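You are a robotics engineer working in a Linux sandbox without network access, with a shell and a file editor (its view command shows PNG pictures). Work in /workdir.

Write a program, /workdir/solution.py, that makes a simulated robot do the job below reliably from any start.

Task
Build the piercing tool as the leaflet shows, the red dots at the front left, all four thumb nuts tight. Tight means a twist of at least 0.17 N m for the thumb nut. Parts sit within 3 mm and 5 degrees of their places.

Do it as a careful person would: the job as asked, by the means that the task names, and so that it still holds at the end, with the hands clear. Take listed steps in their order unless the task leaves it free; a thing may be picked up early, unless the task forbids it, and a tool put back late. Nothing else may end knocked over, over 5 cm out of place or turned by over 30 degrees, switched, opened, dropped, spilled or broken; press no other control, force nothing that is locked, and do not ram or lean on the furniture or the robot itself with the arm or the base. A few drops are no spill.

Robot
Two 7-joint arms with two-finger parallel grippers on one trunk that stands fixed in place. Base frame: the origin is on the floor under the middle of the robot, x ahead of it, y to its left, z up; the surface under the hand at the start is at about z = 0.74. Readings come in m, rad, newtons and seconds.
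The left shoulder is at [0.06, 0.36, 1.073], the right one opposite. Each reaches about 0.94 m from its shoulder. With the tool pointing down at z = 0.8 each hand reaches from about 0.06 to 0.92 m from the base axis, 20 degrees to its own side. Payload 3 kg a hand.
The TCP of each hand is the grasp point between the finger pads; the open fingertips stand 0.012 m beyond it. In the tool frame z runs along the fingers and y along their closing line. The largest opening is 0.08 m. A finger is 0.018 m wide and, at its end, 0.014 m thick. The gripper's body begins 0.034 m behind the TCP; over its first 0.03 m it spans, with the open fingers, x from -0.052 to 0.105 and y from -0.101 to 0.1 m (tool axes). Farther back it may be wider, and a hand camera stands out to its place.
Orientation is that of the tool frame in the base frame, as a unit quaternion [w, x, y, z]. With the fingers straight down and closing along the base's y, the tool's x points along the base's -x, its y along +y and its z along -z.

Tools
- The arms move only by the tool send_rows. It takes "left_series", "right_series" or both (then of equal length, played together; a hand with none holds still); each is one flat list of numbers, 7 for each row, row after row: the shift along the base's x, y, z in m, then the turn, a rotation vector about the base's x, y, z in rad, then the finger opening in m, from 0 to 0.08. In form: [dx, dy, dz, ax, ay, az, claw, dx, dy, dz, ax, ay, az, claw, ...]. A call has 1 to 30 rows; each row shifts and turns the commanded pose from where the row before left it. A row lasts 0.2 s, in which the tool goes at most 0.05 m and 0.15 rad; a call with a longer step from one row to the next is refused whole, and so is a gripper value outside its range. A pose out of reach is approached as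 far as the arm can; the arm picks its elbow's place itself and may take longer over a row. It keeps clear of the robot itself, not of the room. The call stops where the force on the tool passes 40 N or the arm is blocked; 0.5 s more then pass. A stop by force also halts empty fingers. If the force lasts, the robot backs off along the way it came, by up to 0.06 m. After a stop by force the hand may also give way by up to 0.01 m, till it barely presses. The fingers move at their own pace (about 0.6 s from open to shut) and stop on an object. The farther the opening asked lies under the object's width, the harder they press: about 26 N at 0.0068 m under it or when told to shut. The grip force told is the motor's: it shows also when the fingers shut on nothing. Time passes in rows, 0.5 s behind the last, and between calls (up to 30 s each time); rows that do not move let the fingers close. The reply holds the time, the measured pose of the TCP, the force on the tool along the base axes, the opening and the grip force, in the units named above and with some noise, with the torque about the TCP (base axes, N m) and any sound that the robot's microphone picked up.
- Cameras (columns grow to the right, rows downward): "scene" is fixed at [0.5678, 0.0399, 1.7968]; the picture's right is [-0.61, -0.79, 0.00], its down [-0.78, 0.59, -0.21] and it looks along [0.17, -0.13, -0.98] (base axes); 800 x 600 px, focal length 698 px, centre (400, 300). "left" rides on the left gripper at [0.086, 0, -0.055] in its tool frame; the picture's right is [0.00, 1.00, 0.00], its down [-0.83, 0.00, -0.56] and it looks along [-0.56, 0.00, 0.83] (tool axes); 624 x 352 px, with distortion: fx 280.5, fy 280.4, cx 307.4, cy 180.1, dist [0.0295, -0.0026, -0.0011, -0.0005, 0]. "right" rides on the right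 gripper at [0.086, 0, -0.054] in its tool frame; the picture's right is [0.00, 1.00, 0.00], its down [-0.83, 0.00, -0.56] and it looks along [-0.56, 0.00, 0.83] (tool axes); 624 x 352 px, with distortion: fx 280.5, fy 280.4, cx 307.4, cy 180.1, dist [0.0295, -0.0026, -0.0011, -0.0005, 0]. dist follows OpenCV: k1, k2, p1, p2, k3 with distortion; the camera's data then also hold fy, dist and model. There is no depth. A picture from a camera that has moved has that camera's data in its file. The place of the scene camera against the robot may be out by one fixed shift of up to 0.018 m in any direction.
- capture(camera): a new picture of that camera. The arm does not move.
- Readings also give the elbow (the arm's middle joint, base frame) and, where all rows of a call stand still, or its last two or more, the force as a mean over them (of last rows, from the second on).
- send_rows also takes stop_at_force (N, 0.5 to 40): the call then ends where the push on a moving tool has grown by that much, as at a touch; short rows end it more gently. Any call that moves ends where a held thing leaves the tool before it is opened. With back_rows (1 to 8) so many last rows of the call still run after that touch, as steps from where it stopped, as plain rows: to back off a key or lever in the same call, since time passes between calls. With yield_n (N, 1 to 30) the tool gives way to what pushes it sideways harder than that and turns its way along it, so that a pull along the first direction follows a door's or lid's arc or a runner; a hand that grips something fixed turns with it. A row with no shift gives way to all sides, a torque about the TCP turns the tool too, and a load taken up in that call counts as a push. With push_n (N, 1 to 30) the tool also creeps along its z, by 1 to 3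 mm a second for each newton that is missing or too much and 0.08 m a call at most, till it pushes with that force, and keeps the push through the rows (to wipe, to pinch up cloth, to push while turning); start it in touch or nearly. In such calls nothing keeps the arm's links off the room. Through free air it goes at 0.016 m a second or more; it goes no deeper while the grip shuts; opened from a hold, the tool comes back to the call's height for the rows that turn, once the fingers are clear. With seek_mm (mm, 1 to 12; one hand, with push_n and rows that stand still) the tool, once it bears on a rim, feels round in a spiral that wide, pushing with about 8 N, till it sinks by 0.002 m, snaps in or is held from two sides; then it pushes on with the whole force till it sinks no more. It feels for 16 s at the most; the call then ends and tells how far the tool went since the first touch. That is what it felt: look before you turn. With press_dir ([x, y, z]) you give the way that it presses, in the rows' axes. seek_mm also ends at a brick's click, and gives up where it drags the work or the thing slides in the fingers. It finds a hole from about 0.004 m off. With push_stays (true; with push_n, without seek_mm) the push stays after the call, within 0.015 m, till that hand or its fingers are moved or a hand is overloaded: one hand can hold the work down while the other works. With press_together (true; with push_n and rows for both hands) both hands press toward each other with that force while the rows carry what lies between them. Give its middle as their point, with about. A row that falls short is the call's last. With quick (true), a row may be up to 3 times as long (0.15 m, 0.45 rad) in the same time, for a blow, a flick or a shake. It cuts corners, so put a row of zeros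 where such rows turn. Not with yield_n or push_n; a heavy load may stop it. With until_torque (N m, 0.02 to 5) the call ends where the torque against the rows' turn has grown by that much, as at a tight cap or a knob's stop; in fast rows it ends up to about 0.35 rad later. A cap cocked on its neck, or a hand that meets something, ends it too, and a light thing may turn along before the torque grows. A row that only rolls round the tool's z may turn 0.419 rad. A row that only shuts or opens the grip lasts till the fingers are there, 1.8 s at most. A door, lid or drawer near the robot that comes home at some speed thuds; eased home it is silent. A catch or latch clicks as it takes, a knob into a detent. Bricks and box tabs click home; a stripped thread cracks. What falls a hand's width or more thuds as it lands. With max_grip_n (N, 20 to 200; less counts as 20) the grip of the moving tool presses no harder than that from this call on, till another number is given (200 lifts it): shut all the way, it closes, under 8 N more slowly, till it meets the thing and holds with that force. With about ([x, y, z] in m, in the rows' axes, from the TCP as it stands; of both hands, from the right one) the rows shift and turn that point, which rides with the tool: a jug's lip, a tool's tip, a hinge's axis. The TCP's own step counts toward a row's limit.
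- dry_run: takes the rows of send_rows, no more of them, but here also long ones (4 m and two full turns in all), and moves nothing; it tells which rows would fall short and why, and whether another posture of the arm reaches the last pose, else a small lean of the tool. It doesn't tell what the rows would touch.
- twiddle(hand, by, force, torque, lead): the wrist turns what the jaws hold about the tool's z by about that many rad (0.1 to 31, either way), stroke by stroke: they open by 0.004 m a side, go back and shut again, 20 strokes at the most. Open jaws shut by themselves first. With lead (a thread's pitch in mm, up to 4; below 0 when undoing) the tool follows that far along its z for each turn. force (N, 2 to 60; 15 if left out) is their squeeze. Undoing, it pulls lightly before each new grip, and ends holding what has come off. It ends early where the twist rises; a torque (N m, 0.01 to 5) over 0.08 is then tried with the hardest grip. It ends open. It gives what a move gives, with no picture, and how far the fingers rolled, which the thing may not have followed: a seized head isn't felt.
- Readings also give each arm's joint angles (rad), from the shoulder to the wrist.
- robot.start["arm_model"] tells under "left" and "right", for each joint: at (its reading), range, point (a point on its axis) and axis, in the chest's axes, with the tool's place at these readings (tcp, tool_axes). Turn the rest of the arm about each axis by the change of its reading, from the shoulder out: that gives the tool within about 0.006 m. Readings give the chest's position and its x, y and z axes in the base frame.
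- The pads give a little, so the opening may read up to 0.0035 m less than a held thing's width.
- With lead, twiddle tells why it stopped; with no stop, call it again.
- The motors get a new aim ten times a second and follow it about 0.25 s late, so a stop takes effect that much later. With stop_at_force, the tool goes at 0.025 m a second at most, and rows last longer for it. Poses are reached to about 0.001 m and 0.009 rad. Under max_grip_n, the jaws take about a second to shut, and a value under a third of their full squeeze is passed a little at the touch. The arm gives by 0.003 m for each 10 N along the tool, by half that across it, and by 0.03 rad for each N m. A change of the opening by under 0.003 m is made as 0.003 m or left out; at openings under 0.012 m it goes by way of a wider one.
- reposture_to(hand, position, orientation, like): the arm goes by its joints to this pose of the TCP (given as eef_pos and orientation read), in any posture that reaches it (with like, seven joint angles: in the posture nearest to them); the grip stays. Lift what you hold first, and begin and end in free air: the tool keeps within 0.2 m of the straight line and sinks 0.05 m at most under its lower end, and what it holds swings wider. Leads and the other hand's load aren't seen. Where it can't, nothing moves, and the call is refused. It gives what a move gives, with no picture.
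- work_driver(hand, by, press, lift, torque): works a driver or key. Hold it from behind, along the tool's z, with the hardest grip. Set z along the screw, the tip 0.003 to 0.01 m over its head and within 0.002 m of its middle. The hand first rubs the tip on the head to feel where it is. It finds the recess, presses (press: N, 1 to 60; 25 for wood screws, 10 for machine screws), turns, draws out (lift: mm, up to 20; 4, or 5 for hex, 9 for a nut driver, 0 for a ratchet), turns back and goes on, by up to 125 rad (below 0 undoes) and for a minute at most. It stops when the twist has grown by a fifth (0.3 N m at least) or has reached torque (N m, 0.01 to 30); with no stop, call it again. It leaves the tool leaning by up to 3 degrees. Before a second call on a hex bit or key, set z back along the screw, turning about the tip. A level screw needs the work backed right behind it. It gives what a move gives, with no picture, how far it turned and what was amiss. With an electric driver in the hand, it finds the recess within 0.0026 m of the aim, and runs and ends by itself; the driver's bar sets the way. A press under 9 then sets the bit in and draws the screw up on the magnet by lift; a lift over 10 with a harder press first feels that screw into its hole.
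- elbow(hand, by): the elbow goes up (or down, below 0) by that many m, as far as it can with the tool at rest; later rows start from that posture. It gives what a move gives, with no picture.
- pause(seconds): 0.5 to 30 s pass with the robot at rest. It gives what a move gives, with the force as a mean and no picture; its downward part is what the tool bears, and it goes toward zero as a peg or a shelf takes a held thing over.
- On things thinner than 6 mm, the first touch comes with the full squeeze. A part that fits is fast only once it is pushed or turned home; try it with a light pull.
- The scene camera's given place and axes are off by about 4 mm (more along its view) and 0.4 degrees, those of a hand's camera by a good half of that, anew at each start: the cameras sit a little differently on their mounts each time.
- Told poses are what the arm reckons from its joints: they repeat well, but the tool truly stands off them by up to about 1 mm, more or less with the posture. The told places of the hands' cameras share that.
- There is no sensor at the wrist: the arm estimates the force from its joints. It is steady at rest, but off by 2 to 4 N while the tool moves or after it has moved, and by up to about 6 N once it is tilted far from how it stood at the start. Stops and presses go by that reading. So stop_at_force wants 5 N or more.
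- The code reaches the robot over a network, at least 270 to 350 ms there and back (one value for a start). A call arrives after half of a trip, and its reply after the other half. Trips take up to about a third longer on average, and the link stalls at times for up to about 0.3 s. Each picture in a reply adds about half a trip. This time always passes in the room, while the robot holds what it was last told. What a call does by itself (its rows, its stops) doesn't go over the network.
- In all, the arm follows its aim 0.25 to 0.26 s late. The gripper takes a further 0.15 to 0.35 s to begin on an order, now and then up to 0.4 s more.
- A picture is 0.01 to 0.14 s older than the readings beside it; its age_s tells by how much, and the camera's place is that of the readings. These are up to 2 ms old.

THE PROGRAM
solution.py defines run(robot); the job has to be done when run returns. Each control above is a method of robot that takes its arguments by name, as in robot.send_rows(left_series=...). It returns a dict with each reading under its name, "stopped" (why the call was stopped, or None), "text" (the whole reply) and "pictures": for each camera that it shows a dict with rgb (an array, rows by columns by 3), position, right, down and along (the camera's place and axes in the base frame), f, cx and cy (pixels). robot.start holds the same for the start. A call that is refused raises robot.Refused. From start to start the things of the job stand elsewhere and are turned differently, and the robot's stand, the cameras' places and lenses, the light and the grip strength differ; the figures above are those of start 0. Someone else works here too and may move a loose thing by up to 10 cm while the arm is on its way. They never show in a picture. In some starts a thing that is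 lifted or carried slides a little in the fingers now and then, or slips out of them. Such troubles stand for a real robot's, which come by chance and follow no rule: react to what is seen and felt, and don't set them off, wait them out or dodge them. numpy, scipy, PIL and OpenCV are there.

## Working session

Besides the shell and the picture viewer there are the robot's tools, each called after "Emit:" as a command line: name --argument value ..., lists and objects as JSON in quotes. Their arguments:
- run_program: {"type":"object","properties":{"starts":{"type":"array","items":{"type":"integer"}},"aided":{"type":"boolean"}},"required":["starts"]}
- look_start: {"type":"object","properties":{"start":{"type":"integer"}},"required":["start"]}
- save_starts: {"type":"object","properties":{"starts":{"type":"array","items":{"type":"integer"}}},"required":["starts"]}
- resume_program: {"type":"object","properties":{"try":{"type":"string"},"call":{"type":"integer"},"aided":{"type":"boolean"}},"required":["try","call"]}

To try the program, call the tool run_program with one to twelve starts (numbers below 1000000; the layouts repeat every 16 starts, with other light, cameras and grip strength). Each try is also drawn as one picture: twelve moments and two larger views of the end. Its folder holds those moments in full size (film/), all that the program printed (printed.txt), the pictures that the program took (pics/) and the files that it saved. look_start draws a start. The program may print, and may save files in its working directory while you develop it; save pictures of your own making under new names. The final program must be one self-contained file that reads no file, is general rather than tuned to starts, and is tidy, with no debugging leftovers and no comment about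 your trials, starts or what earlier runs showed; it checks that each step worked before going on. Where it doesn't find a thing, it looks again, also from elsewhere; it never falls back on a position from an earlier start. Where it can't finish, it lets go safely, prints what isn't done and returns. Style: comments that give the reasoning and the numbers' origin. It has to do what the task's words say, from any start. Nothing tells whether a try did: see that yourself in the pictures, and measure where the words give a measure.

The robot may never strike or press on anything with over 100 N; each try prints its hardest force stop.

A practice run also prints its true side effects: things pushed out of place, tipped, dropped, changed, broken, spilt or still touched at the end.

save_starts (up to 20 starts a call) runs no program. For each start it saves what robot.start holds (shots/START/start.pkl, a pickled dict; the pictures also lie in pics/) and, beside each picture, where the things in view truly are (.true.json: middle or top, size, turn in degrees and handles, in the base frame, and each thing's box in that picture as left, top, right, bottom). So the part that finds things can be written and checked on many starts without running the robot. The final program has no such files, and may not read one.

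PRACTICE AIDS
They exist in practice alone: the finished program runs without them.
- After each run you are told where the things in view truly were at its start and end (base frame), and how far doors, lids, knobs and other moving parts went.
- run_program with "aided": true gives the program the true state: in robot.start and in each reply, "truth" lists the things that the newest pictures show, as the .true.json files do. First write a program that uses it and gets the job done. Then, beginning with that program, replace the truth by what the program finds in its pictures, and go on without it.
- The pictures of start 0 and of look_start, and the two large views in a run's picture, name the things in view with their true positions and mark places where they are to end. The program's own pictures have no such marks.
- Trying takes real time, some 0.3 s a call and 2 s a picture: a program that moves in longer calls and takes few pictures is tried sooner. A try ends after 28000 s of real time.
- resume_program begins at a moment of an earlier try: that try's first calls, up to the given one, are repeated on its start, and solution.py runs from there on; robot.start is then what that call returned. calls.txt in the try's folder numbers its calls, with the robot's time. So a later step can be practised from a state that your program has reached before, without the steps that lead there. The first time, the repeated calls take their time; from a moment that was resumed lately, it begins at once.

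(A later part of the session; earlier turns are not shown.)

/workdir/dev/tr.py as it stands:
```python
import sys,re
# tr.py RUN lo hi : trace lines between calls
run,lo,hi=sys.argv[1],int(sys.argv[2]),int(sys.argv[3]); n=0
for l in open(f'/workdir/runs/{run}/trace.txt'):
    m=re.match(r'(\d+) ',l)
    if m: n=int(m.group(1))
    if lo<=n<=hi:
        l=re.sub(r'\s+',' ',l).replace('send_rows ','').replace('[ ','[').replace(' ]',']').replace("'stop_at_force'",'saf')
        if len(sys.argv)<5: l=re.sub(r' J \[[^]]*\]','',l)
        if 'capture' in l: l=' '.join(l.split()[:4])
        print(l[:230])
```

Emit:
run_program --starts '[72,73,74,75,76,77,78,79,66,68,69,71]' --aided true

```text
start 72: the program ran to its end; ended at 1793 s after 758 calls; force stops 0; side effects: none; picture: runs/044_start72/film.png
truly, at the start (base frame, m): bolster middle [0.755, -0.094, 0.796], turned -100.0 degrees; die plate middle [0.896, -0.21, 0.747], turned -103.0 degrees; small die button middle [0.673, 0.057, 0.751], turned -58.0 degrees; small punch middle [0.88, 0.048, 0.773], turned -101.0 degrees; medium die button middle [0.79, 0.077, 0.751], turned -89.0 degrees; medium punch middle [0.87, -0.001, 0.773], turned -101.0 degrees; large die button middle [0.812, 0.126, 0.751], turned -95.0 degrees; large punch middle [0.89, 0.097, 0.773], turned -101.0 degrees; spacer middle [0.754, 0.124, 0.746], turned -99.0 degrees; spacer middle [0.647, 0.132, 0.746], turned -77.0 degrees; stripper plate middle [0.77, -0.366, 0.745], turned -94.0 degrees; die spring middle [0.833, 0.2, 0.77], turned -51.0 degrees; die spring middle [0.708, 0.175, 0.77], turned -114.0 degrees; punch holder middle [0.776, -0.514, 0.761], turned -19.0 degrees; backing plate middle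 [0.642, -0.36, 0.75], turned -101.0 degrees; thumb nut middle [0.618, -0.129, 0.747], turned -68.0 degrees
truly, at the end (base frame, m): bolster middle [0.702, -0.04, 0.796], turned -92.0 degrees; die plate middle [0.702, -0.04, 0.772], turned -92.0 degrees; small punch middle [0.703, -0.014, 0.823], turned -2.0 degrees; medium punch middle [0.702, -0.038, 0.823], turned -25.0 degrees; large punch middle [0.701, -0.065, 0.823], turned -46.0 degrees; spacer middle [0.7, -0.091, 0.785], turned 73.0 degrees; stripper plate middle [0.702, -0.04, 0.796], turned -92.0 degrees; die spring middle [0.699, -0.137, 0.795], turned -144.0 degrees; die spring middle [0.705, 0.061, 0.795], turned -124.0 degrees; punch holder middle [0.702, -0.04, 0.847], turned -92.0 degrees; backing plate middle [0.702, -0.039, 0.85], turned -92.0 degrees; thumb nut middle [0.7, -0.092, 0.808], turned 27.0 degrees; thumb nut middle [0.703, 0.012, 0.808], turned -9.0 degrees; thumb nut middle [0.7, -0.092, 0.867], turned 21.0 degrees; thumb nut middle [0.704, 0.012, 0.867], turned -31.0 degrees
in place: die plate
in place: small die button
in place: medium die button
in place: large die button
in place: left spacer
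in place: right spacer
in place: stripper plate
in place: lower left thumb nut
in place: lower right thumb nut
in place: left die spring
in place: right die spring
in place: punch holder
in place: small punch
in place: medium punch
in place: large punch
in place: backing plate
in place: upper left thumb nut
in place: upper right thumb nut

start 73: the program crashed; ended at 537 s after 291 calls; force stops 0; side effects: none; picture: runs/044_start73/film.png
truly, at the start (base frame, m): bolster middle [0.823, -0.123, 0.796], turned -83.0 degrees; die plate middle [0.923, -0.346, 0.747], turned -82.0 degrees; small die button middle [0.776, 0.069, 0.751], turned -101.0 degrees; small punch middle [0.898, 0.128, 0.773], turned -73.0 degrees; medium die button middle [0.702, 0.016, 0.751], turned -99.0 degrees; medium punch middle [0.912, 0.081, 0.773], turned -73.0 degrees; large die button middle [0.82, 0.151, 0.751], turned -66.0 degrees; large punch middle [0.883, 0.176, 0.773], turned -73.0 degrees; spacer middle [0.624, 0.012, 0.746], turned -57.0 degrees; spacer middle [0.741, 0.131, 0.746], turned -56.0 degrees; stripper plate middle [0.854, -0.338, 0.745], turned -87.0 degrees; die spring middle [0.709, 0.257, 0.77], turned -119.0 degrees; die spring middle [0.647, 0.223, 0.77], turned -64.0 degrees; punch holder middle [0.793, -0.51, 0.761], turned 24.0 degrees; backing plate middle [0.666, -0.351, 0.75], turned -111.0 degrees; thumb nut middle [0.621, -0.144, 0.747], turned -99.0 degrees
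truly, at the end (base frame, m): bolster middle [0.698, -0.047, 0.796], turned -90.0 degrees; die plate middle [0.923, -0.346, 0.747], turned -82.0 degrees; small die button middle [0.67, 0.13, 0.751], turned -98.0 degrees; small punch middle [0.862, 0.139, 0.773], turned -73.0 degrees; medium die button middle [0.61, 0.071, 0.751], turned -99.0 degrees; medium punch middle [0.881, 0.091, 0.773], turned -68.0 degrees; large die button middle [0.761, 0.19, 0.751], turned -106.0 degrees; large punch middle [0.845, 0.185, 0.773], turned -69.0 degrees; spacer middle [0.624, 0.012, 0.746], turned -57.0 degrees; spacer middle [0.741, 0.131, 0.746], turned -56.0 degrees; stripper plate middle [0.854, -0.338, 0.745], turned -87.0 degrees; punch holder middle [0.793, -0.51, 0.761], turned 24.0 degrees; backing plate middle [0.666, -0.351, 0.75], turned -111.0 degrees; thumb nut middle [0.621, -0.144, 0.747], turned -99.0 degrees; thumb nut middle [0.601, -0.05, 0.747], turned -47.0 degrees; thumb nut middle [0.591, -0.2, 0.747], turned -104.0 degrees
self.bring_plate(part)
    ~~~~~~~~~~~~~~~~^^^^^^
  File "solution.py", line 1857, in w
    r=fn(self,*a,**k)
  File "solution.py", line 1538, in bring_plate
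    self.clear(ghosts(plate.shape, slide(plate.pose, by)), plate)
    ~~~~~~~~~~^^^^^^^^^^^^^^^^^^^^^^^^^^^^^^^^^^^^^^^^^^^^^^^^^^^
  File "solution.py", line 1417, in clear
    self.free(max(blocking, key=lambda part: part.shape.height), area)
    ~~~~~~~~~^^^^^^^^^^^^^^^^^^^^^^^^^^^^^^^^^^^^^^^^^^^^^^^^^^^^^^^^^
  File "solution.py", line 1857, in w
    r=fn(self,*a,**k)
  File "solution.py", line 1406, in free
    self.bring_plate(part)
    ~~~~~~~~~~~~~~~~^^^^^^
  File "solution.py", line 1857, in w
    r=fn(self,*a,**k)
  File "solution.py", line 1538, in bring_plate
    self.clear(ghosts(plate.shape, slide(plate.pose, by)), plate)
    ~~~~~~~~~~^^^^^^^^^^^^^^^^^^^^^^^^^^^^^^^^^^^^^^^^^^^^^^^^^^^
  File "solution.py", line 1417, in clear
    self.free(max(blocking, key=lambda part: part.shape.height), area)
    ~~~~~~~~~^^^^^^^^^^^^^^^^^^^^^^^^^^^^^^^^^^^^^^^^^^^^^^^^^^^^^^^^^
  File "solution.py", line 1857, in w
    r=fn(self,*a,**k)
  File "solution.py", line 1406, in free
    self.bring_plate(part)
    ~~~~~~~~~~~~~~~~^^^^^^
  File "solution.py", line 1857, in w
    r=fn(self,*a,**k)
  File "solution.py", line 1538, in bring_plate
    self.clear(ghosts(plate.shape, slide(plate.pose, by)), plate)
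    ~~~~~~~~~~^^^^^^^^^^^^^^^^^^^^^^^^^^^^^^^^^^^^^^^^^^^^^^^^^^^
  File "solution.py", line 1417, in clear
    self.free(max(blocking, key=lambda part: part.shape.height), area)
    ~~~~~~~~~^^^^^^^^^^^^^^^^^^^^^^^^^^^^^^^^^^^^^^^^^^^^^^^^^^^^^^^^^
  File "solution.py", line 1857, in w
    r=fn(self,*a,**k)
  File "solution.py", line 1404, in free
    neighbours.sort(key=lambda other: floor_plan([part])(other.skin).min())
    ~~~~~~~~~~~~~~~^^^^^^^^^^^^^^^^^^^^^^^^^^^^^^^^^^^^^^^^^^^^^^^^^^^^^^^^
  File "solution.py", line 1404, in <lambda>
    neighbours.sort(key=lambda other: floor_plan([part])(other.skin).min())
                                      ~~~~~~~~~~^^^^^^^^
  File "solution.py", line 357, in floor_plan
    free = np.ones(np.flip(AREA_HIGH - AREA_LOW).astype(int), np.uint8)
                   ~~~~~~~^^^^^^^^^^^^^^^^^^^^^^
    indexer = (np.s_[::-1],) * m.ndim
               ~~~~~^^^^^^
RecursionError: maximum recursion depth exceeded

start 74: the program ran to its end; ended at 1725 s after 774 calls; force stops 0; side effects: none; picture: runs/044_start74/film.png
truly, at the start (base frame, m): bolster middle [0.77, -0.12, 0.796], turned -105.0 degrees; die plate middle [0.923, -0.286, 0.747], turned -101.0 degrees; small die button middle [0.673, 0.108, 0.751], turned -85.0 degrees; small punch middle [0.885, 0.131, 0.773], turned -57.0 degrees; medium die button middle [0.784, 0.11, 0.751], turned -120.0 degrees; medium punch middle [0.913, 0.09, 0.773], turned -57.0 degrees; large die button middle [0.718, 0.164, 0.751], turned -85.0 degrees; large punch middle [0.858, 0.173, 0.773], turned -57.0 degrees; spacer middle [0.717, 0.072, 0.746], turned -83.0 degrees; spacer middle [0.667, 0.01, 0.746], turned -77.0 degrees; stripper plate middle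 [0.785, -0.385, 0.745], turned -84.0 degrees; die spring middle [0.589, 0.144, 0.77], turned -123.0 degrees; die spring middle [0.662, 0.176, 0.77], turned -89.0 degrees; punch holder middle [0.701, -0.51, 0.761], turned 3.0 degrees; backing plate middle [0.634, -0.342, 0.75], turned -89.0 degrees; thumb nut middle [0.628, -0.032, 0.747], turned -89.0 degrees
truly, at the end (base frame, m): bolster middle [0.696, -0.05, 0.796], turned -89.0 degrees; die plate middle [0.696, -0.049, 0.772], turned -89.0 degrees; small punch middle [0.696, -0.024, 0.823], turned 53.0 degrees; medium punch middle [0.696, -0.048, 0.823], turned 23.0 degrees; large punch middle [0.696, -0.075, 0.823], turned -77.0 degrees; spacer middle [0.697, -0.102, 0.785], turned -133.0 degrees; stripper plate middle [0.696, -0.049, 0.796], turned -89.0 degrees; die spring middle [0.697, -0.148, 0.795], turned 86.0 degrees; die spring middle [0.696, 0.05, 0.795], turned -101.0 degrees; punch holder middle [0.696, -0.05, 0.847], turned -89.0 degrees; backing plate middle [0.696, -0.049, 0.85], turned -89.0 degrees; thumb nut middle [0.695, 0.002, 0.808], turned 14.0 degrees; thumb nut middle [0.697, -0.102, 0.808], turned 19.0 degrees; thumb nut middle [0.695, 0.002, 0.867], turned -32.0 degrees; thumb nut middle [0.696, -0.102, 0.867], turned 17.0 degrees
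in place: die plate
in place: small die button
in place: medium die button
in place: large die button
in place: left spacer
in place: right spacer
in place: stripper plate
in place: lower left thumb nut
in place: lower right thumb nut
in place: left die spring
in place: right die spring
in place: punch holder
in place: small punch
in place: medium punch
in place: large punch
in place: backing plate
in place: upper left thumb nut
in place: upper right thumb nut

start 75: the program ran to its end; ended at 1979 s after 870 calls; force stops 2, the hardest at 61 N; side effects: none; picture: runs/044_start75/film.png
truly, at the start (base frame, m): bolster middle [0.814, -0.119, 0.796], turned -68.0 degrees; die plate middle [0.903, -0.364, 0.747], turned -96.0 degrees; small die button middle [0.804, 0.129, 0.751], turned -85.0 degrees; small punch middle [0.907, 0.131, 0.773], turned -85.0 degrees; medium die button middle [0.685, 0.008, 0.751], turned -66.0 degrees; medium punch middle [0.911, 0.082, 0.773], turned -85.0 degrees; large die button middle [0.83, 0.077, 0.751], turned -99.0 degrees; large punch middle [0.902, 0.181, 0.773], turned -85.0 degrees; spacer middle [0.625, 0.023, 0.746], turned -124.0 degrees; spacer middle [0.802, 0.173, 0.746], turned -75.0 degrees; stripper plate middle [0.774, -0.353, 0.745], turned -121.0 degrees; die spring middle [0.603, 0.117, 0.77], turned -106.0 degrees; die spring middle [0.711, 0.205, 0.77], turned -65.0 degrees; punch holder middle [0.822, -0.503, 0.761], turned -4.0 degrees; backing plate middle [0.658, -0.345, 0.75], turned -106.0 degrees; thumb nut middle [0.62, -0.031, 0.747], turned -85.0 degrees
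truly, at the end (base frame, m): bolster middle [0.702, -0.04, 0.796], turned -92.0 degrees; die plate middle [0.702, -0.04, 0.772], turned -93.0 degrees; small punch middle [0.703, -0.014, 0.823], turned 4.0 degrees; medium punch middle [0.702, -0.038, 0.823], turned -14.0 degrees; large punch middle [0.701, -0.065, 0.823], turned -35.0 degrees; spacer middle [0.704, 0.011, 0.785], turned -164.0 degrees; spacer middle [0.7, -0.092, 0.785], turned -35.0 degrees; stripper plate middle [0.702, -0.041, 0.796], turned -93.0 degrees; die spring middle [0.706, 0.059, 0.795], turned -106.0 degrees; die spring middle [0.698, -0.138, 0.795], turned 135.0 degrees; punch holder middle [0.702, -0.04, 0.847], turned -92.0 degrees; backing plate middle [0.702, -0.04, 0.85], turned -92.0 degrees; thumb nut middle [0.704, 0.012, 0.808], turned 18.0 degrees; thumb nut middle [0.704, 0.012, 0.867], turned -53.0 degrees; thumb nut middle [0.7, -0.092, 0.808], turned -3.0 degrees; thumb nut middle [0.7, -0.092, 0.867], turned -12.0 degrees
in place: die plate
in place: small die button
in place: medium die button
in place: large die button
in place: left spacer
in place: right spacer
in place: stripper plate
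in place: lower left thumb nut
in place: lower right thumb nut
in place: left die spring
in place: right die spring
in place: punch holder
in place: small punch
in place: medium punch
in place: large punch
in place: backing plate
in place: upper left thumb nut
STOP 686 stopped in row 7 (right hand): the force on the tool passed its limit at 54 N (the readings are from after the
setback: the right arm did not get to its goal (stopped in row 7 (right hand): the force on the tool passed its limit at 54 N (the readings are from after the stop); the commanded pose is now the measured one)
STOP 742 stopped in row 5 (right hand): the force on the tool passed its limit at 61 N (the readings are from after the
setback: the right arm did not get to its goal (stopped in row 5 (right hand): the force on the tool passed its limit at 61 N (the readings are from after the stop); the commanded pose is now the measured one)
in place: upper right thumb nut

start 76: the program ran to its end; ended at 1409 s after 743 calls; force stops 0; side effects: none; picture: runs/044_start76/film.png
truly, at the start (base frame, m): bolster middle [0.822, -0.121, 0.796], turned -95.0 degrees; die plate middle [0.891, -0.338, 0.747], turned -60.0 degrees; small die button middle [0.745, 0.057, 0.751], turned -80.0 degrees; small punch middle [0.927, 0.137, 0.773], turned -100.0 degrees; medium die button middle [0.651, 0.07, 0.751], turned -79.0 degrees; medium punch middle [0.918, 0.088, 0.773], turned -100.0 degrees; large die button middle [0.767, 0.125, 0.751], turned -56.0 degrees; large punch middle [0.936, 0.186, 0.773], turned -100.0 degrees; spacer middle [0.798, 0.071, 0.746], turned -92.0 degrees; spacer middle [0.618, 0.033, 0.746], turned -109.0 degrees; stripper plate middle [0.775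, -0.335, 0.745], turned -92.0 degrees; die spring middle [0.631, 0.224, 0.77], turned -71.0 degrees; die spring middle [0.71, 0.188, 0.77], turned -94.0 degrees; punch holder middle [0.797, -0.466, 0.761], turned -10.0 degrees; backing plate middle [0.691, -0.308, 0.75], turned -111.0 degrees; thumb nut middle [0.614, -0.166, 0.747], turned -71.0 degrees
truly, at the end (base frame, m): bolster middle [0.698, -0.045, 0.796], turned -90.0 degrees; die plate middle [0.891, -0.338, 0.747], turned -60.0 degrees; small die button middle [0.68, 0.131, 0.751], turned -81.0 degrees; small punch middle [0.927, 0.137, 0.773], turned -100.0 degrees; medium die button middle [0.61, 0.091, 0.751], turned -79.0 degrees; medium punch middle [0.918, 0.088, 0.773], turned -100.0 degrees; large die button middle [0.767, 0.125, 0.751], turned -56.0 degrees; large punch middle [0.936, 0.186, 0.773], turned -100.0 degrees; spacer middle [0.8, 0.171, 0.746], turned -53.0 degrees; spacer middle [0.618, 0.033, 0.746], turned -109.0 degrees; stripper plate middle [0.775, -0.335, 0.745], turned -92.0 degrees; die spring middle [0.631, 0.224, 0.77], turned -71.0 degrees; die spring middle [0.71, 0.188, 0.77], turned -94.0 degrees; punch holder middle [0.797, -0.466, 0.761], turned -10.0 degrees; backing plate middle [0.691, -0.308, 0.75], turned -111.0 degrees; thumb nut middle [0.598, -0.224, 0.747], turned -79.0 degrees
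setback: the right arm did not get to its goal (stopped in row 5 (right hand): the held thing left the tool; the commanded pose is now the measured one)
setback: the punch stand is out of reach
setback: the punch stand is out of reach
setback: the punch stand is out of reach
setback: the punch stand is out of reach
setback: the punch stand is out of reach
setback: the punch stand is out of reach
setback: the punch stand is out of reach
setback: the punch stand is out of reach
eight attempts have failed; not done: die plate, small die button, medium die button, large die button, left spacer, right spacer, stripper plate, lower left thumb nut, lower right thumb nut, left die spring, right die spring, punch holder, small punch, medium punch, large punch, backing plate, upper left thumb nut, upper right thumb nut

start 77: the program ran to its end; ended at 3812 s after 1754 calls; force stops 0; side effects: none; picture: runs/044_start77/film.png
truly, at the start (base frame, m): bolster middle [0.819, -0.12, 0.796], turned -98.0 degrees; die plate middle [0.904, -0.352, 0.747], turned -60.0 degrees; small die button middle [0.668, 0.15, 0.751], turned -86.0 degrees; small punch middle [0.876, 0.114, 0.773], turned -107.0 degrees; medium die button middle [0.653, 0.038, 0.751], turned -123.0 degrees; medium punch middle [0.861, 0.067, 0.773], turned -107.0 degrees; large die button middle [0.719, 0.003, 0.751], turned -101.0 degrees; large punch middle [0.891, 0.162, 0.773], turned -107.0 degrees; spacer middle [0.769, 0.059, 0.746], turned -68.0 degrees; spacer middle [0.755, 0.109, 0.746], turned -81.0 degrees; stripper plate middle [0.764, -0.365, 0.745], turned -57.0 degrees; die spring middle [0.68, 0.214, 0.77], turned -66.0 degrees; die spring middle [0.761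, 0.23, 0.77], turned -99.0 degrees; punch holder middle [0.676, -0.474, 0.761], turned 2.0 degrees; backing plate middle [0.615, -0.343, 0.75], turned -91.0 degrees; thumb nut middle [0.694, -0.038, 0.747], turned -81.0 degrees
truly, at the end (base frame, m): bolster middle [0.706, -0.028, 0.796], turned -90.0 degrees; die plate middle [0.706, -0.028, 0.772], turned -90.0 degrees; small punch middle [0.876, 0.114, 0.773], turned -107.0 degrees; medium punch middle [0.861, 0.067, 0.773], turned -107.0 degrees; large punch middle [0.891, 0.162, 0.773], turned -107.0 degrees; spacer middle [0.706, -0.08, 0.785], turned -59.0 degrees; spacer middle [0.706, 0.024, 0.785], turned -81.0 degrees; stripper plate middle [0.706, -0.028, 0.796], turned -90.0 degrees; die spring middle [0.707, 0.071, 0.795], turned -77.0 degrees; die spring middle [0.707, -0.126, 0.795], turned 103.0 degrees; punch holder middle [0.595, -0.031, 0.754], turned -89.0 degrees; backing plate middle [0.615, -0.343, 0.75], turned -91.0 degrees; thumb nut middle [0.707, -0.08, 0.808], turned -13.0 degrees; thumb nut middle [0.706, 0.024, 0.808], turned -161.0 degrees; thumb nut middle [0.712, -0.191, 0.747], turned -48.0 degrees; thumb nut middle [0.612, -0.191, 0.747], turned -108.0 degrees
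setback: the bolster is not to be seen
in place: die plate
in place: small die button
in place: medium die button
in place: large die button
in place: left spacer
in place: right spacer
in place: stripper plate
in place: lower left thumb nut
in place: lower right thumb nut
in place: left die spring
in place: right die spring
setback: the punch holder has slipped out
not to be seen: punch holder
setback: the punch holder has not been found
not to be seen: punch holder
setback: the punch holder has not been found
not to be seen: punch holder
setback: the punch holder has not been found
not to be seen: punch holder
setback: the punch holder has not been found
not to be seen: punch holder
setback: the punch holder has not been found
not to be seen: punch holder
setback: the punch holder has not been found
not to be seen: punch holder
setback: the punch holder has not been found
eight attempts have failed; not done: punch holder, small punch, medium punch, large punch, backing plate, upper left thumb nut, upper right thumb nut

start 78: the program ran to its end; ended at 2412 s after 1053 calls; force stops 0; side effects: none; picture: runs/044_start78/film.png
truly, at the start (base frame, m): bolster middle [0.754, -0.14, 0.796], turned -89.0 degrees; die plate middle [0.884, -0.254, 0.747], turned -86.0 degrees; small die button middle [0.729, 0.209, 0.751], turned -82.0 degrees; small punch middle [0.862, 0.035, 0.773], turned -99.0 degrees; medium die button middle [0.785, 0.033, 0.751], turned -123.0 degrees; medium punch middle [0.854, -0.014, 0.773], turned -99.0 degrees; large die button middle [0.661, 0.03, 0.751], turned -66.0 degrees; large punch middle [0.869, 0.084, 0.773], turned -99.0 degrees; spacer middle [0.615, 0.014, 0.746], turned -94.0 degrees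; spacer middle [0.603, 0.103, 0.746], turned -69.0 degrees; stripper plate middle [0.802, -0.344, 0.745], turned -77.0 degrees; die spring middle [0.603, 0.148, 0.77], turned -99.0 degrees; die spring middle [0.693, 0.169, 0.77], turned -97.0 degrees; punch holder middle [0.759, -0.494, 0.761], turned 17.0 degrees; backing plate middle [0.594, -0.335, 0.75], turned -89.0 degrees; thumb nut middle [0.615, -0.069, 0.747], turned -115.0 degrees
truly, at the end (base frame, m): bolster middle [0.704, -0.028, 0.796], turned -89.0 degrees; die plate middle [0.704, -0.028, 0.772], turned -89.0 degrees; small punch middle [0.704, -0.002, 0.823], turned 0.0 degrees; medium punch middle [0.704, -0.026, 0.823], turned -15.0 degrees; large punch middle [0.704, -0.052, 0.823], turned -37.0 degrees; spacer middle [0.705, -0.079, 0.785], turned -119.0 degrees; stripper plate middle [0.704, -0.028, 0.796], turned -90.0 degrees; die spring middle [0.706, -0.125, 0.795], turned 111.0 degrees; die spring middle [0.702, 0.071, 0.795], turned -107.0 degrees; punch holder middle [0.704, -0.028, 0.847], turned -89.0 degrees; backing plate middle [0.704, -0.028, 0.85], turned -89.0 degrees; thumb nut middle [0.703, 0.024, 0.808], turned -12.0 degrees; thumb nut middle [0.704, -0.08, 0.867], turned 8.0 degrees; thumb nut middle [0.705, -0.08, 0.808], turned -27.0 degrees; thumb nut middle [0.703, 0.024, 0.867], turned -4.0 degrees
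in place: die plate
setback: the small die button does not show on its seat
not to be seen: small die button
in place: small die button
in place: medium die button
in place: large die button
in place: left spacer
in place: right spacer
in place: stripper plate
setback: the right arm did not get to its goal (stopped in row 2 (right hand): the held thing left the tool; the commanded pose is now the measured one)
not to be seen: thumb nut
in place: lower left thumb nut
in place: lower right thumb nut
in place: left die spring
in place: right die spring
in place: punch holder
in place: small punch
in place: medium punch
in place: large punch
in place: backing plate
in place: upper left thumb nut
in place: upper right thumb nut

start 79: the program ran to its end; ended at 3272 s after 1463 calls; force stops 3, the hardest at 40 N; side effects: none; picture: runs/044_start79/film.png
truly, at the start (base frame, m): bolster middle [0.806, -0.112, 0.796], turned -115.0 degrees; die plate middle [0.89, -0.319, 0.747], turned -121.0 degrees; small die button middle [0.768, 0.169, 0.751], turned -76.0 degrees; small punch middle [0.865, 0.146, 0.773], turned -116.0 degrees; medium die button middle [0.759, 0.055, 0.751], turned -88.0 degrees; medium punch middle [0.844, 0.101, 0.773], turned -116.0 degrees; large die button middle [0.767, 0.105, 0.751], turned -99.0 degrees; large punch middle [0.887, 0.191, 0.773], turned -116.0 degrees; spacer middle [0.681, 0.054, 0.746], turned -81.0 degrees; spacer middle [0.684, 0.143, 0.746], turned -107.0 degrees; stripper plate middle [0.741, -0.355, 0.745], turned -91.0 degrees; die spring middle [0.601, 0.14, 0.77], turned -108.0 degrees; die spring middle [0.674, 0.205, 0.77], turned -101.0 degrees; punch holder middle [0.87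, -0.492, 0.761], turned 12.0 degrees; backing plate middle [0.617, -0.34, 0.75], turned -91.0 degrees; thumb nut middle [0.596, -0.07, 0.747], turned -84.0 degrees
truly, at the end (base frame, m): bolster middle [0.684, -0.048, 0.796], turned -87.0 degrees; die plate middle [0.684, -0.048, 0.772], turned -87.0 degrees; small punch middle [0.865, 0.146, 0.773], turned -116.0 degrees; medium punch middle [0.844, 0.101, 0.773], turned -116.0 degrees; large punch middle [0.887, 0.191, 0.773], turned -116.0 degrees; spacer middle [0.687, -0.1, 0.785], turned 3.0 degrees; stripper plate middle [0.684, -0.048, 0.796], turned -87.0 degrees; die spring middle [0.677, 0.05, 0.795], turned -108.0 degrees; die spring middle [0.591, -0.15, 0.77], turned 153.0 degrees; punch holder middle [0.87, -0.492, 0.761], turned 12.0 degrees; backing plate middle [0.617, -0.34, 0.75], turned -91.0 degrees; thumb nut middle [0.67, -0.129, 0.772], turned -10.0 degrees; thumb nut middle [0.681, 0.004, 0.808], turned 51.0 degrees; thumb nut middle [0.687, -0.1, 0.808], turned -28.0 degrees; thumb nut middle [0.61, -0.218, 0.747], turned -90.0 degrees
STOP 179 stopped in row 4 (right hand): the force on the tool passed its limit at 40 N (the readings are from after the
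STOP 189 stopped in row 4 (right hand): the force on the tool passed its limit at 40 N (the readings are from after the
STOP 199 stopped in row 5 (right hand): the force on the tool passed its limit at 40 N (the readings are from after the
in place: die plate
in place: small die button
in place: medium die button
in place: large die button
in place: left spacer
in place: right spacer
setback: the right arm did not get to its goal (stopped in row 4 (right hand): the held thing left the tool; the commanded pose is now the measured one)
in place: stripper plate
in place: lower left thumb nut
setback: the thumb nut has slipped out
in place: lower right thumb nut
in place: left die spring
setback: the right die spring does not go onto its seat
setback: the right die spring does not go onto its seat
setback: the right die spring does not go onto its seat
setback: the right die spring does not go onto its seat
setback: the right die spring does not go onto its seat
setback: the left arm did not get to its goal (stopped in row 3 (left hand): the held thing left the tool; the commanded pose is now the measured one)
setback: the right die spring does not go onto its seat
setback: the right die spring does not go onto its seat
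eight attempts have failed; not done: right die spring, punch holder, small punch, medium punch, large punch, backing plate, upper left thumb nut, upper right thumb nut

start 66: the program ran to its end; ended at 1885 s after 830 calls; force stops 0; side effects: none; picture: runs/044_start66/film.png
truly, at the start (base frame, m): bolster middle [0.817, -0.107, 0.796], turned -118.0 degrees; die plate middle [0.928, -0.324, 0.747], turned -108.0 degrees; small die button middle [0.761, 0.147, 0.751], turned -97.0 degrees; small punch middle [0.841, 0.18, 0.773], turned -97.0 degrees; medium die button middle [0.76, 0.068, 0.751], turned -56.0 degrees; medium punch middle [0.835, 0.131, 0.773], turned -97.0 degrees; large die button middle [0.821, 0.045, 0.751], turned -79.0 degrees; large punch middle [0.848, 0.23, 0.773], turned -97.0 degrees; spacer middle [0.687, 0.046, 0.746], turned -63.0 degrees; spacer middle [0.664, 0.111, 0.746], turned -79.0 degrees; stripper plate middle [0.824, -0.322, 0.745], turned -111.0 degrees; die spring middle [0.674, 0.184, 0.77], turned -75.0 degrees; die spring middle [0.771, 0.243, 0.77], turned -88.0 degrees; punch holder middle [0.766, -0.498, 0.761], turned 12.0 degrees; backing plate middle [0.693, -0.358, 0.75], turned -81.0 degrees; thumb nut middle [0.637, -0.012, 0.747], turned -121.0 degrees
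truly, at the end (base frame, m): bolster middle [0.721, -0.014, 0.796], turned -92.0 degrees; die plate middle [0.721, -0.014, 0.772], turned -92.0 degrees; small punch middle [0.721, 0.013, 0.823], turned -29.0 degrees; medium punch middle [0.721, -0.011, 0.823], turned -29.0 degrees; large punch middle [0.72, -0.038, 0.823], turned -79.0 degrees; spacer middle [0.719, -0.065, 0.785], turned 58.0 degrees; stripper plate middle [0.721, -0.013, 0.796], turned -92.0 degrees; die spring middle [0.722, 0.085, 0.795], turned -84.0 degrees; die spring middle [0.718, -0.112, 0.795], turned 103.0 degrees; punch holder middle [0.721, -0.014, 0.847], turned -92.0 degrees; backing plate middle [0.72, -0.014, 0.85], turned -92.0 degrees; thumb nut middle [0.722, 0.038, 0.808], turned -14.0 degrees; thumb nut middle [0.719, -0.066, 0.808], turned -22.0 degrees; thumb nut middle [0.722, 0.038, 0.867], turned -19.0 degrees; thumb nut middle [0.719, -0.066, 0.867], turned 5.0 degrees
in place: die plate
in place: small die button
in place: medium die button
in place: large die button
in place: left spacer
in place: right spacer
in place: stripper plate
in place: lower left thumb nut
in place: lower right thumb nut
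in place: left die spring
in place: right die spring
in place: punch holder
in place: small punch
in place: medium punch
in place: large punch
in place: backing plate
in place: upper left thumb nut
in place: upper right thumb nut

start 68: the program ran to its end; ended at 1752 s after 799 calls; force stops 0; side effects: none; picture: runs/044_start68/film.png
truly, at the start (base frame, m): bolster middle [0.752, -0.096, 0.796], turned -93.0 degrees; die plate middle [0.865, -0.299, 0.747], turned -74.0 degrees; small die button middle [0.66, 0.177, 0.751], turned -114.0 degrees; small punch middle [0.851, 0.026, 0.773], turned -84.0 degrees; medium die button middle [0.78, 0.077, 0.751], turned -112.0 degrees; medium punch middle [0.856, -0.024, 0.773], turned -84.0 degrees; large die button middle [0.849, 0.152, 0.751], turned -101.0 degrees; large punch middle [0.845, 0.076, 0.773], turned -84.0 degrees; spacer middle [0.583, -0.036, 0.746], turned -125.0 degrees; spacer middle [0.608, 0.103, 0.746], turned -89.0 degrees; stripper plate middle [0.782, -0.32, 0.745], turned -98.0 degrees; die spring middle [0.615, 0.17, 0.77], turned -78.0 degrees; die spring middle [0.731, 0.185, 0.77], turned -67.0 degrees; punch holder middle [0.822, -0.51, 0.761], turned 28.0 degrees; backing plate middle [0.686, -0.342, 0.75], turned -105.0 degrees; thumb nut middle [0.668, 0.03, 0.747], turned -123.0 degrees
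truly, at the end (base frame, m): bolster middle [0.683, -0.052, 0.796], turned -89.0 degrees; die plate middle [0.683, -0.051, 0.772], turned -89.0 degrees; small punch middle [0.682, -0.025, 0.823], turned 36.0 degrees; medium punch middle [0.683, -0.049, 0.823], turned 11.0 degrees; large punch middle [0.684, -0.076, 0.823], turned -30.0 degrees; spacer middle [0.684, -0.104, 0.785], turned 42.0 degrees; stripper plate middle [0.683, -0.052, 0.796], turned -88.0 degrees; die spring middle [0.68, 0.047, 0.795], turned -89.0 degrees; die spring middle [0.686, -0.149, 0.795], turned 133.0 degrees; punch holder middle [0.683, -0.052, 0.847], turned -89.0 degrees; backing plate middle [0.683, -0.051, 0.85], turned -89.0 degrees; thumb nut middle [0.682, 0.0, 0.808], turned -146.0 degrees; thumb nut middle [0.684, -0.104, 0.808], turned -27.0 degrees; thumb nut middle [0.682, 0.0, 0.867], turned 37.0 degrees; thumb nut middle [0.684, -0.104, 0.867], turned 6.0 degrees
in place: die plate
in place: small die button
in place: medium die button
in place: large die button
in place: left spacer
in place: right spacer
in place: stripper plate
in place: lower left thumb nut
in place: lower right thumb nut
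in place: left die spring
in place: right die spring
in place: punch holder
in place: small punch
in place: medium punch
in place: large punch
in place: backing plate
in place: upper left thumb nut
in place: upper right thumb nut

start 69: the program ran to its end; ended at 2260 s after 1055 calls; force stops 0; side effects: none; picture: runs/044_start69/film.png
truly, at the start (base frame, m): bolster middle [0.765, -0.135, 0.796], turned -104.0 degrees; die plate middle [0.901, -0.229, 0.747], turned -110.0 degrees; small die button middle [0.815, 0.198, 0.751], turned -90.0 degrees; small punch middle [0.879, 0.108, 0.773], turned -86.0 degrees; medium die button middle [0.817, 0.088, 0.751], turned -80.0 degrees; medium punch middle [0.883, 0.059, 0.773], turned -86.0 degrees; large die button middle [0.791, 0.029, 0.751], turned -57.0 degrees; large punch middle [0.876, 0.158, 0.773], turned -86.0 degrees; spacer middle [0.748, 0.092, 0.746], turned -101.0 degrees; spacer middle [0.584, 0.05, 0.746], turned -55.0 degrees; stripper plate middle [0.765, -0.374, 0.745], turned -121.0 degrees; die spring middle [0.691, 0.173, 0.77], turned -113.0 degrees; die spring middle [0.785, 0.25, 0.77], turned -63.0 degrees; punch holder middle [0.726, -0.511, 0.761], turned 15.0 degrees; backing plate middle [0.626, -0.362, 0.75], turned -109.0 degrees; thumb nut middle [0.667, -0.008, 0.747], turned -77.0 degrees
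truly, at the end (base frame, m): bolster middle [0.705, -0.028, 0.796], turned -89.0 degrees; die plate middle [0.705, -0.029, 0.772], turned -90.0 degrees; small punch middle [0.705, -0.002, 0.823], turned -5.0 degrees; medium punch middle [0.705, -0.026, 0.823], turned 1.0 degrees; large punch middle [0.705, -0.053, 0.823], turned -20.0 degrees; spacer middle [0.705, -0.08, 0.785], turned -151.0 degrees; stripper plate middle [0.705, -0.029, 0.796], turned -89.0 degrees; die spring middle [0.703, 0.071, 0.795], turned -124.0 degrees; die spring middle [0.706, -0.126, 0.795], turned 128.0 degrees; punch holder middle [0.705, -0.028, 0.847], turned -90.0 degrees; backing plate middle [0.705, -0.028, 0.85], turned -90.0 degrees; thumb nut middle [0.704, 0.024, 0.808], turned 27.0 degrees; thumb nut middle [0.705, -0.08, 0.808], turned -14.0 degrees; thumb nut middle [0.704, 0.024, 0.867], turned -13.0 degrees; thumb nut middle [0.705, -0.08, 0.867], turned 9.0 degrees
setback: the thumb nut did not come up
setback: the medium die button does not show where it should be
in place: die plate
in place: small die button
setback: the fingers met something on the way to the medium die button
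in place: medium die button
in place: large die button
in place: left spacer
in place: right spacer
in place: stripper plate
in place: lower left thumb nut
in place: lower right thumb nut
in place: left die spring
in place: right die spring
setback: the punch holder did not come up
in place: punch holder
in place: small punch
in place: medium punch
in place: large punch
in place: backing plate
in place: upper left thumb nut
in place: upper right thumb nut

start 71: the program ran to its end; ended at 1682 s after 761 calls; force stops 0; side effects: none; picture: runs/044_start71/film.png
truly, at the start (base frame, m): bolster middle [0.797, -0.103, 0.796], turned -61.0 degrees; die plate middle [0.868, -0.315, 0.747], turned -84.0 degrees; small die button middle [0.672, 0.067, 0.751], turned -92.0 degrees; small punch middle [0.868, 0.134, 0.773], turned -96.0 degrees; medium die button middle [0.744, 0.095, 0.751], turned -89.0 degrees; medium punch middle [0.863, 0.085, 0.773], turned -96.0 degrees; large die button middle [0.771, 0.136, 0.751], turned -56.0 degrees; large punch middle [0.873, 0.184, 0.773], turned -96.0 degrees; spacer middle [0.735, 0.048, 0.746], turned -110.0 degrees; spacer middle [0.665, 0.158, 0.746], turned -89.0 degrees; stripper plate middle [0.763, -0.317, 0.745], turned -110.0 degrees; die spring middle [0.653, 0.107, 0.77], turned -93.0 degrees; die spring middle [0.8, 0.252, 0.77], turned -95.0 degrees; punch holder middle [0.821, -0.483, 0.761], turned -18.0 degrees; backing plate middle [0.639, -0.307, 0.75], turned -87.0 degrees; thumb nut middle [0.622, -0.025, 0.747], turned -62.0 degrees
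truly, at the end (base frame, m): bolster middle [0.697, -0.049, 0.796], turned -90.0 degrees; die plate middle [0.697, -0.049, 0.772], turned -90.0 degrees; small punch middle [0.697, -0.023, 0.823], turned -6.0 degrees; medium punch middle [0.697, -0.047, 0.823], turned -16.0 degrees; large punch middle [0.697, -0.074, 0.823], turned -37.0 degrees; spacer middle [0.697, -0.101, 0.785], turned -121.0 degrees; stripper plate middle [0.697, -0.049, 0.796], turned -91.0 degrees; die spring middle [0.697, 0.05, 0.795], turned -94.0 degrees; die spring middle [0.697, -0.147, 0.795], turned 114.0 degrees; punch holder middle [0.697, -0.049, 0.847], turned -90.0 degrees; backing plate middle [0.697, -0.049, 0.85], turned -91.0 degrees; thumb nut middle [0.697, 0.003, 0.808], turned -94.0 degrees; thumb nut middle [0.697, -0.101, 0.808], turned -125.0 degrees; thumb nut middle [0.697, 0.003, 0.867], turned -23.0 degrees; thumb nut middle [0.696, -0.101, 0.867], turned 153.0 degrees
in place: die plate
in place: small die button
in place: medium die button
in place: large die button
in place: left spacer
in place: right spacer
in place: stripper plate
in place: lower left thumb nut
in place: lower right thumb nut
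in place: left die spring
in place: right die spring
in place: punch holder
in place: small punch
in place: medium punch
in place: large punch
in place: backing plate
in place: upper left thumb nut
in place: upper right thumb nut
```

```bash
cd /workdir; python3 dev/tr.py 044_start75 680 689 J | grep -v "support" | cut -c1-200; python3 dev/tr.py 044_start75 738 744 J| grep -v support | cut -c1-200; grep -n "slipped" runs/044_start77/trace.txt; awk '/# install \[.punch holder/{f=1} f' runs/044_start77/trace.txt | head -50 | grep -v "support" | sed 's/J \[[^]]*\]//; s/send_rows//' | awk '{$1=$1};1' | cut -c1-150
```

```text
680 1514.8 twiddle r 1 [0. 0. 0.] 0.0 {'by': 0.7, 'force': 60, 'torque': 0.18} -> [703.6 12.2 879.3] F [0.5, 2.1, -0.1] w 37.6 0.1 J [0.5 0.8 0.1 1.3 -0.1 1. -1.9] the twist at the wrist rose to the t
681 1515.9 r 1 [0.64 -0.37 0.5] 37.6 -> [704.2 11.5 879.6] F [0.7, 2.6, -0.4] w 37.6 0.0 J [0.5 0.8 0.1 1.3 -0.1 1. -1.9] 
682 1524.5 r 28 [0. 0. 0.] 32.0 -> [704.4 11.5 880.3] F [1.5, 1.2, 0.7] w 32.1 0.0 J [0.5 0.8 0.1 1.3 -0.1 1. -1.9] 
683 1526.2 r 4 [0. 0. 25.] 32.0 -> [704. 11.6 904.8] F [1.6, 1.9, -0.7] w 32.1 0.1 J [0.5 0.8 0.1 1.3 -0.1 1. -1.9] 
684 1526.2 capture r
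# shows_on ['upper left thumb nut', '', ''] real 1634 
# seen True 
# install ['upper right thumb nut'] real 1634 
# choose ['upper right thumb nut'] real 1634 
# free ['thumb nut'] real 1634 
# take ['right', 'thumb nut', ''] real 1635 
685 1533.8 r 28 [-27.15 -205.64 -21.8] 80.0 -> [676.6 -192.7 883.] F [0.7, 2.4, 0.4] w 79.8 0.0 J [0.5 0.6 -0.4 1.7 0.6 1.1 0.8] 
686 1535.9 r 7 [0. 0. -75.35] 80.0 -> [679.7 -192.8 845.5] F [-0.1, -0.1, 2.9] w 79.6 0.1 J [0.5 0.7 -0.3 1.8 0.7 1. 0.7] stopped in row 7 (right hand): the force on the tool passed its limit at 54 N 
# SETBACK the right arm did not get to its goal (stopped in row 7 (right hand): the force on the tool passed its limit at 54 N (the readings are from after the stop); the commanded pose is now the mea
# let_go ['left'] real 1643 
687 1537.3 l 1 [0. 0. 0.] 36.6 -> [398.7 449.8 1049.9] F [-0.8, 1.4, 0.2] w 36.7 0.0 J [-0.1 -0.6 -0.1 2.7 -0.1 1. -0.2] 
688 1538.3 l 1 [0. 0. 0.] 36.6 -> [398.7 449.8 1049.9] F [-0.9, 1.3, 0.1] w 36.7 0.1 J [-0.1 -0.6 -0.1 2.7 -0.1 1. -0.2] 
# let_go ['right'] real 1660 
689 1539.8 r 1 [0. 0. 0.] 80.0 -> [679.5 -192.6 846.] F [1.0, 0.9, -0.7] w 79.8 0.1 J [0.5 0.7 -0.4 1.8 0.7 1. 0.8] 
738 1623.9 l 1 [0.38 1.7 0.09] 80.0 -> [792. 161.6 932.] F [0.4, -1.2, 0.8] w 79.8 0.1 J [-0.2 0.8 0.6 1.5 -0.9 0.7 -2.1] 
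739 1623.9 capture l
# install ['upper right thumb nut'] real 1736 
# choose ['upper right thumb nut'] real 1736 
# free ['thumb nut'] real 1736 
# take ['right', 'thumb nut', ''] real 1736 
740 1652.7 l 24 [-392.38 288.3 118.21] 80.0 -> [399.1 449.6 1049.3] F [-0.2, 1.7, 0.2] w 79.8 0.0 J [-0.7 -0.7 0.5 2.7 0.3 1.1 -0.5] 
741 1655.6 r 10 [277.03 256.13 -187.] 80.0 -> [675.6 -192.8 862.5] F [1.0, -0.6, -0.6] w 79.8 0.0 J [-0.3 0.7 0.6 1.8 -0. 0.9 1.2] 
742 1657.2 r 5 [1.43 -1.07 -54.85] 80.0 -> [678.9 -193.3 845.5] F [1.4, -0.4, 2.1] w 79.8 0.4 J [-0.3 0.7 0.6 1.8 -0. 0.8 1.2] stopped in row 5 (right hand): the force on the tool passed its limit at 
# SETBACK the right arm did not get to its goal (stopped in row 5 (right hand): the force on the tool passed its limit at 61 N (the readings are from after the stop); the commanded pose is now the mea
# let_go ['left'] real 1754 
743 1658.5 l 1 [0. 0. 0.] 80.0 -> [398.9 448.9 1049.2] F [-0.5, 1.5, 0.1] w 79.8 0.0 J [-0.7 -0.7 0.5 2.7 0.3 1.1 -0.5] 
744 1659.6 l 1 [0. 0. 0.] 80.0 -> [398.9 448.9 1049.2] F [-0.5, 1.5, 0.2] w 79.8 0.1 J [-0.7 -0.7 0.5 2.7 0.3 1.1 -0.5] 
# let_go ['right'] real 1771 
1217:# SETBACK the punch holder has slipped out
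# install ['punch holder'] real 1212
# choose ['punch holder'] real 1212
# chose right [ 676.26 -474.16 761. ] tilt 0
# take ['right', 'punch holder', ''] real 1212
629 1282.0 l 30 [-275.13 517.68 187.5 ] 39.0 -> [ 430. 393.2 1038.6] F [-1.4, -1.9, -1.1] w 39.1 0.0
630 1283.4 l 3 [-30.57 57.52 10. ] 39.0 -> [ 400. 450.6 1048.6] F [-1.5, 0.2, -1.8] w 39.1 0.0
631 1289.3 r 25 [ 276.26 -24.16 -227. ] 80.0 -> [ 677.7 -474.6 822.4] F [1.5, 1.8, 0.4] w 79.9 0.0
632 1291.0 r 4 [ -1.44 0.44 -37.9 ] 80.0 -> [ 676.2 -474.2 784.7] F [-1.2, 1.7, 0.5] w 79.9 0.0
633 1291.0 capture r 1 [0. 0. 0.] 0.0 -> [ 676.2 -474.2 784.7] F [-1.2, 1.7, 0.5] w 79.9 0.0
634 1293.0 r 1 [0. 0. 0.] 54.0 -> [ 676.1 -474.2 784.5] F [-1.0, 1.9, 0.5] w 54.0 0.0
635 1295.7 r 9 [ 0.1 0.05 -30. ] 54.0 {'stop_at_force': 10} -> [ 676.1 -474.6 754.7] F [0.2, 1.4, 1.0] w 54.0 0.1
636 1297.7 r 1 [0. 0. 0.] 0.0 -> [ 676. -474.6 754.7] F [-0.1, 2.0, 0.8] w 43.9 32.4
637 1299.2 r 3 [ 0. 0. 15.] 0.0 -> [ 676.2 -474.2 769.4] F [0.3, 0.7, -4.4] w 43.9 33.1
638 1301.1 r 5 [ 0. 0. 114.2] 0.0 -> [ 675.5 -474.9 882.9] F [0.2, 2.2, -4.2] w 43.9 33.1
639 1305.8 r 18 [ 30.1 445.74 0. ] 0.0 -> [706.8 -28.1 882.5] F [0.1, 0.3, -4.1] w 43.9 33.2
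640 1306.8 r 1 [ 0. 0. -10.] 0.0 -> [706.8 -27.9 873.1] F [0.3, -0.1, -3.8] w 43.9 33.4
641 1306.8 capture r 1 [0. 0. 0.] 0.0 -> [706.8 -27.9 873.1] F [0.3, -0.1, -3.8] w 43.9 33.4
# measure_grip ['right', ''] real 1232
# grip change [-0.16 -0.12 5.58] [-0.02 0.45 -0.02]
# sight_tool [''] real 1232
642 1308.5 r 1 [ 0. 0. 15.59] 0.0 -> [706.7 -28.1 888.8] F [2.1, 1.9, -5.2] w 43.9 33.2
643 1310.1 r 3 [-55.12 -0.39 0. ] 0.0 -> [651.3 -29. 888.9] F [-0.4, 1.4, -5.0] w 43.9 32.8
644 1311.1 r 1 [ 0. 0. -10.] 0.0 -> [651.6 -28.9 878.6] F [-0.5, 1.2, -4.9] w 43.9 32.9
645 1311.1 capture r 1 [0. 0. 0.] 0.0 -> [651.6 -28.9 878.6] F [-0.5, 1.2, -4.9] w 43.9 32.9
# measure_grip ['right', ''] real 1236
# grip change [ 0.24 0.39 -0.11] [-0.26 -0.08 0.07]
# sight_tool [''] real 1236
646 1313.3 r 5 [54.01 0.68 -1.98] 0.0 -> [694.5 -28.7 878.5] F [1.7, -0.3, -0.1] w 0.0 25.2 stopped in row 5 (right hand): the held thing left the too
647 1314.3 r 1 [10.86 0.61 -3.19] 0.0 -> [706. -28.3 875.3] F [0.8, 1.9, -0.4] w 0.0 25.9
648 1315.4 r 1 [-0.64 0.21 0.01] 0.0 -> [705. -28.1 875.2] F [1.9, 1.6, -2.1] w 0.0 24.9
649 1319.4 r 16 [ 0. 0. -32.] 0.0 {'stop_at_force': 6} -> [704.8 -27.5 843.5] F [-0.2, 2.1, 0.2] w 0.0 25.5
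650 1322.6 r 12 [ 0. 0. 36.] 0.0 {'stop_at_force': 15} -> [704.7 -27.8 879.3] F [-1.1, 0.6, -2.5] w 0.0 24.3
651 1323.7 r 1 [0. 0. 9.87] 0.0 -> [704.3 -27.9 888.8] F [0.2, 0.7, -2.4] w 0.0 24.8
652 1324.7 r 1 [ 0.01 -0.32 0. ] 0.0 -> [704.4 -27.8 888.9] F [0.1, 0.6, -2.1] w 0.0 25.7
653 1325.8 r 1 [ 0. 0. -10.] 0.0 -> [704.7 -28.4 878.6] F [-0.6, 2.3, -0.6] w 0.0 25.6
654 1325.8 capture r 1 [0. 0. 0.] 0.0 -> [704.7 -28.4 878.6] F [-0.6, 2.3, -0.6] w 0.0 25.6
# measure_grip ['right', ''] real 1242
# SETBACK the punch holder has slipped out
# let_go ['left'] real 1242
655 1327.5 l 1 [0. 0. 0.] 49.1 -> [ 399.9 450.6 1048.7] F [0.1, 0.0, -3.2] w 49.2 0.0
```

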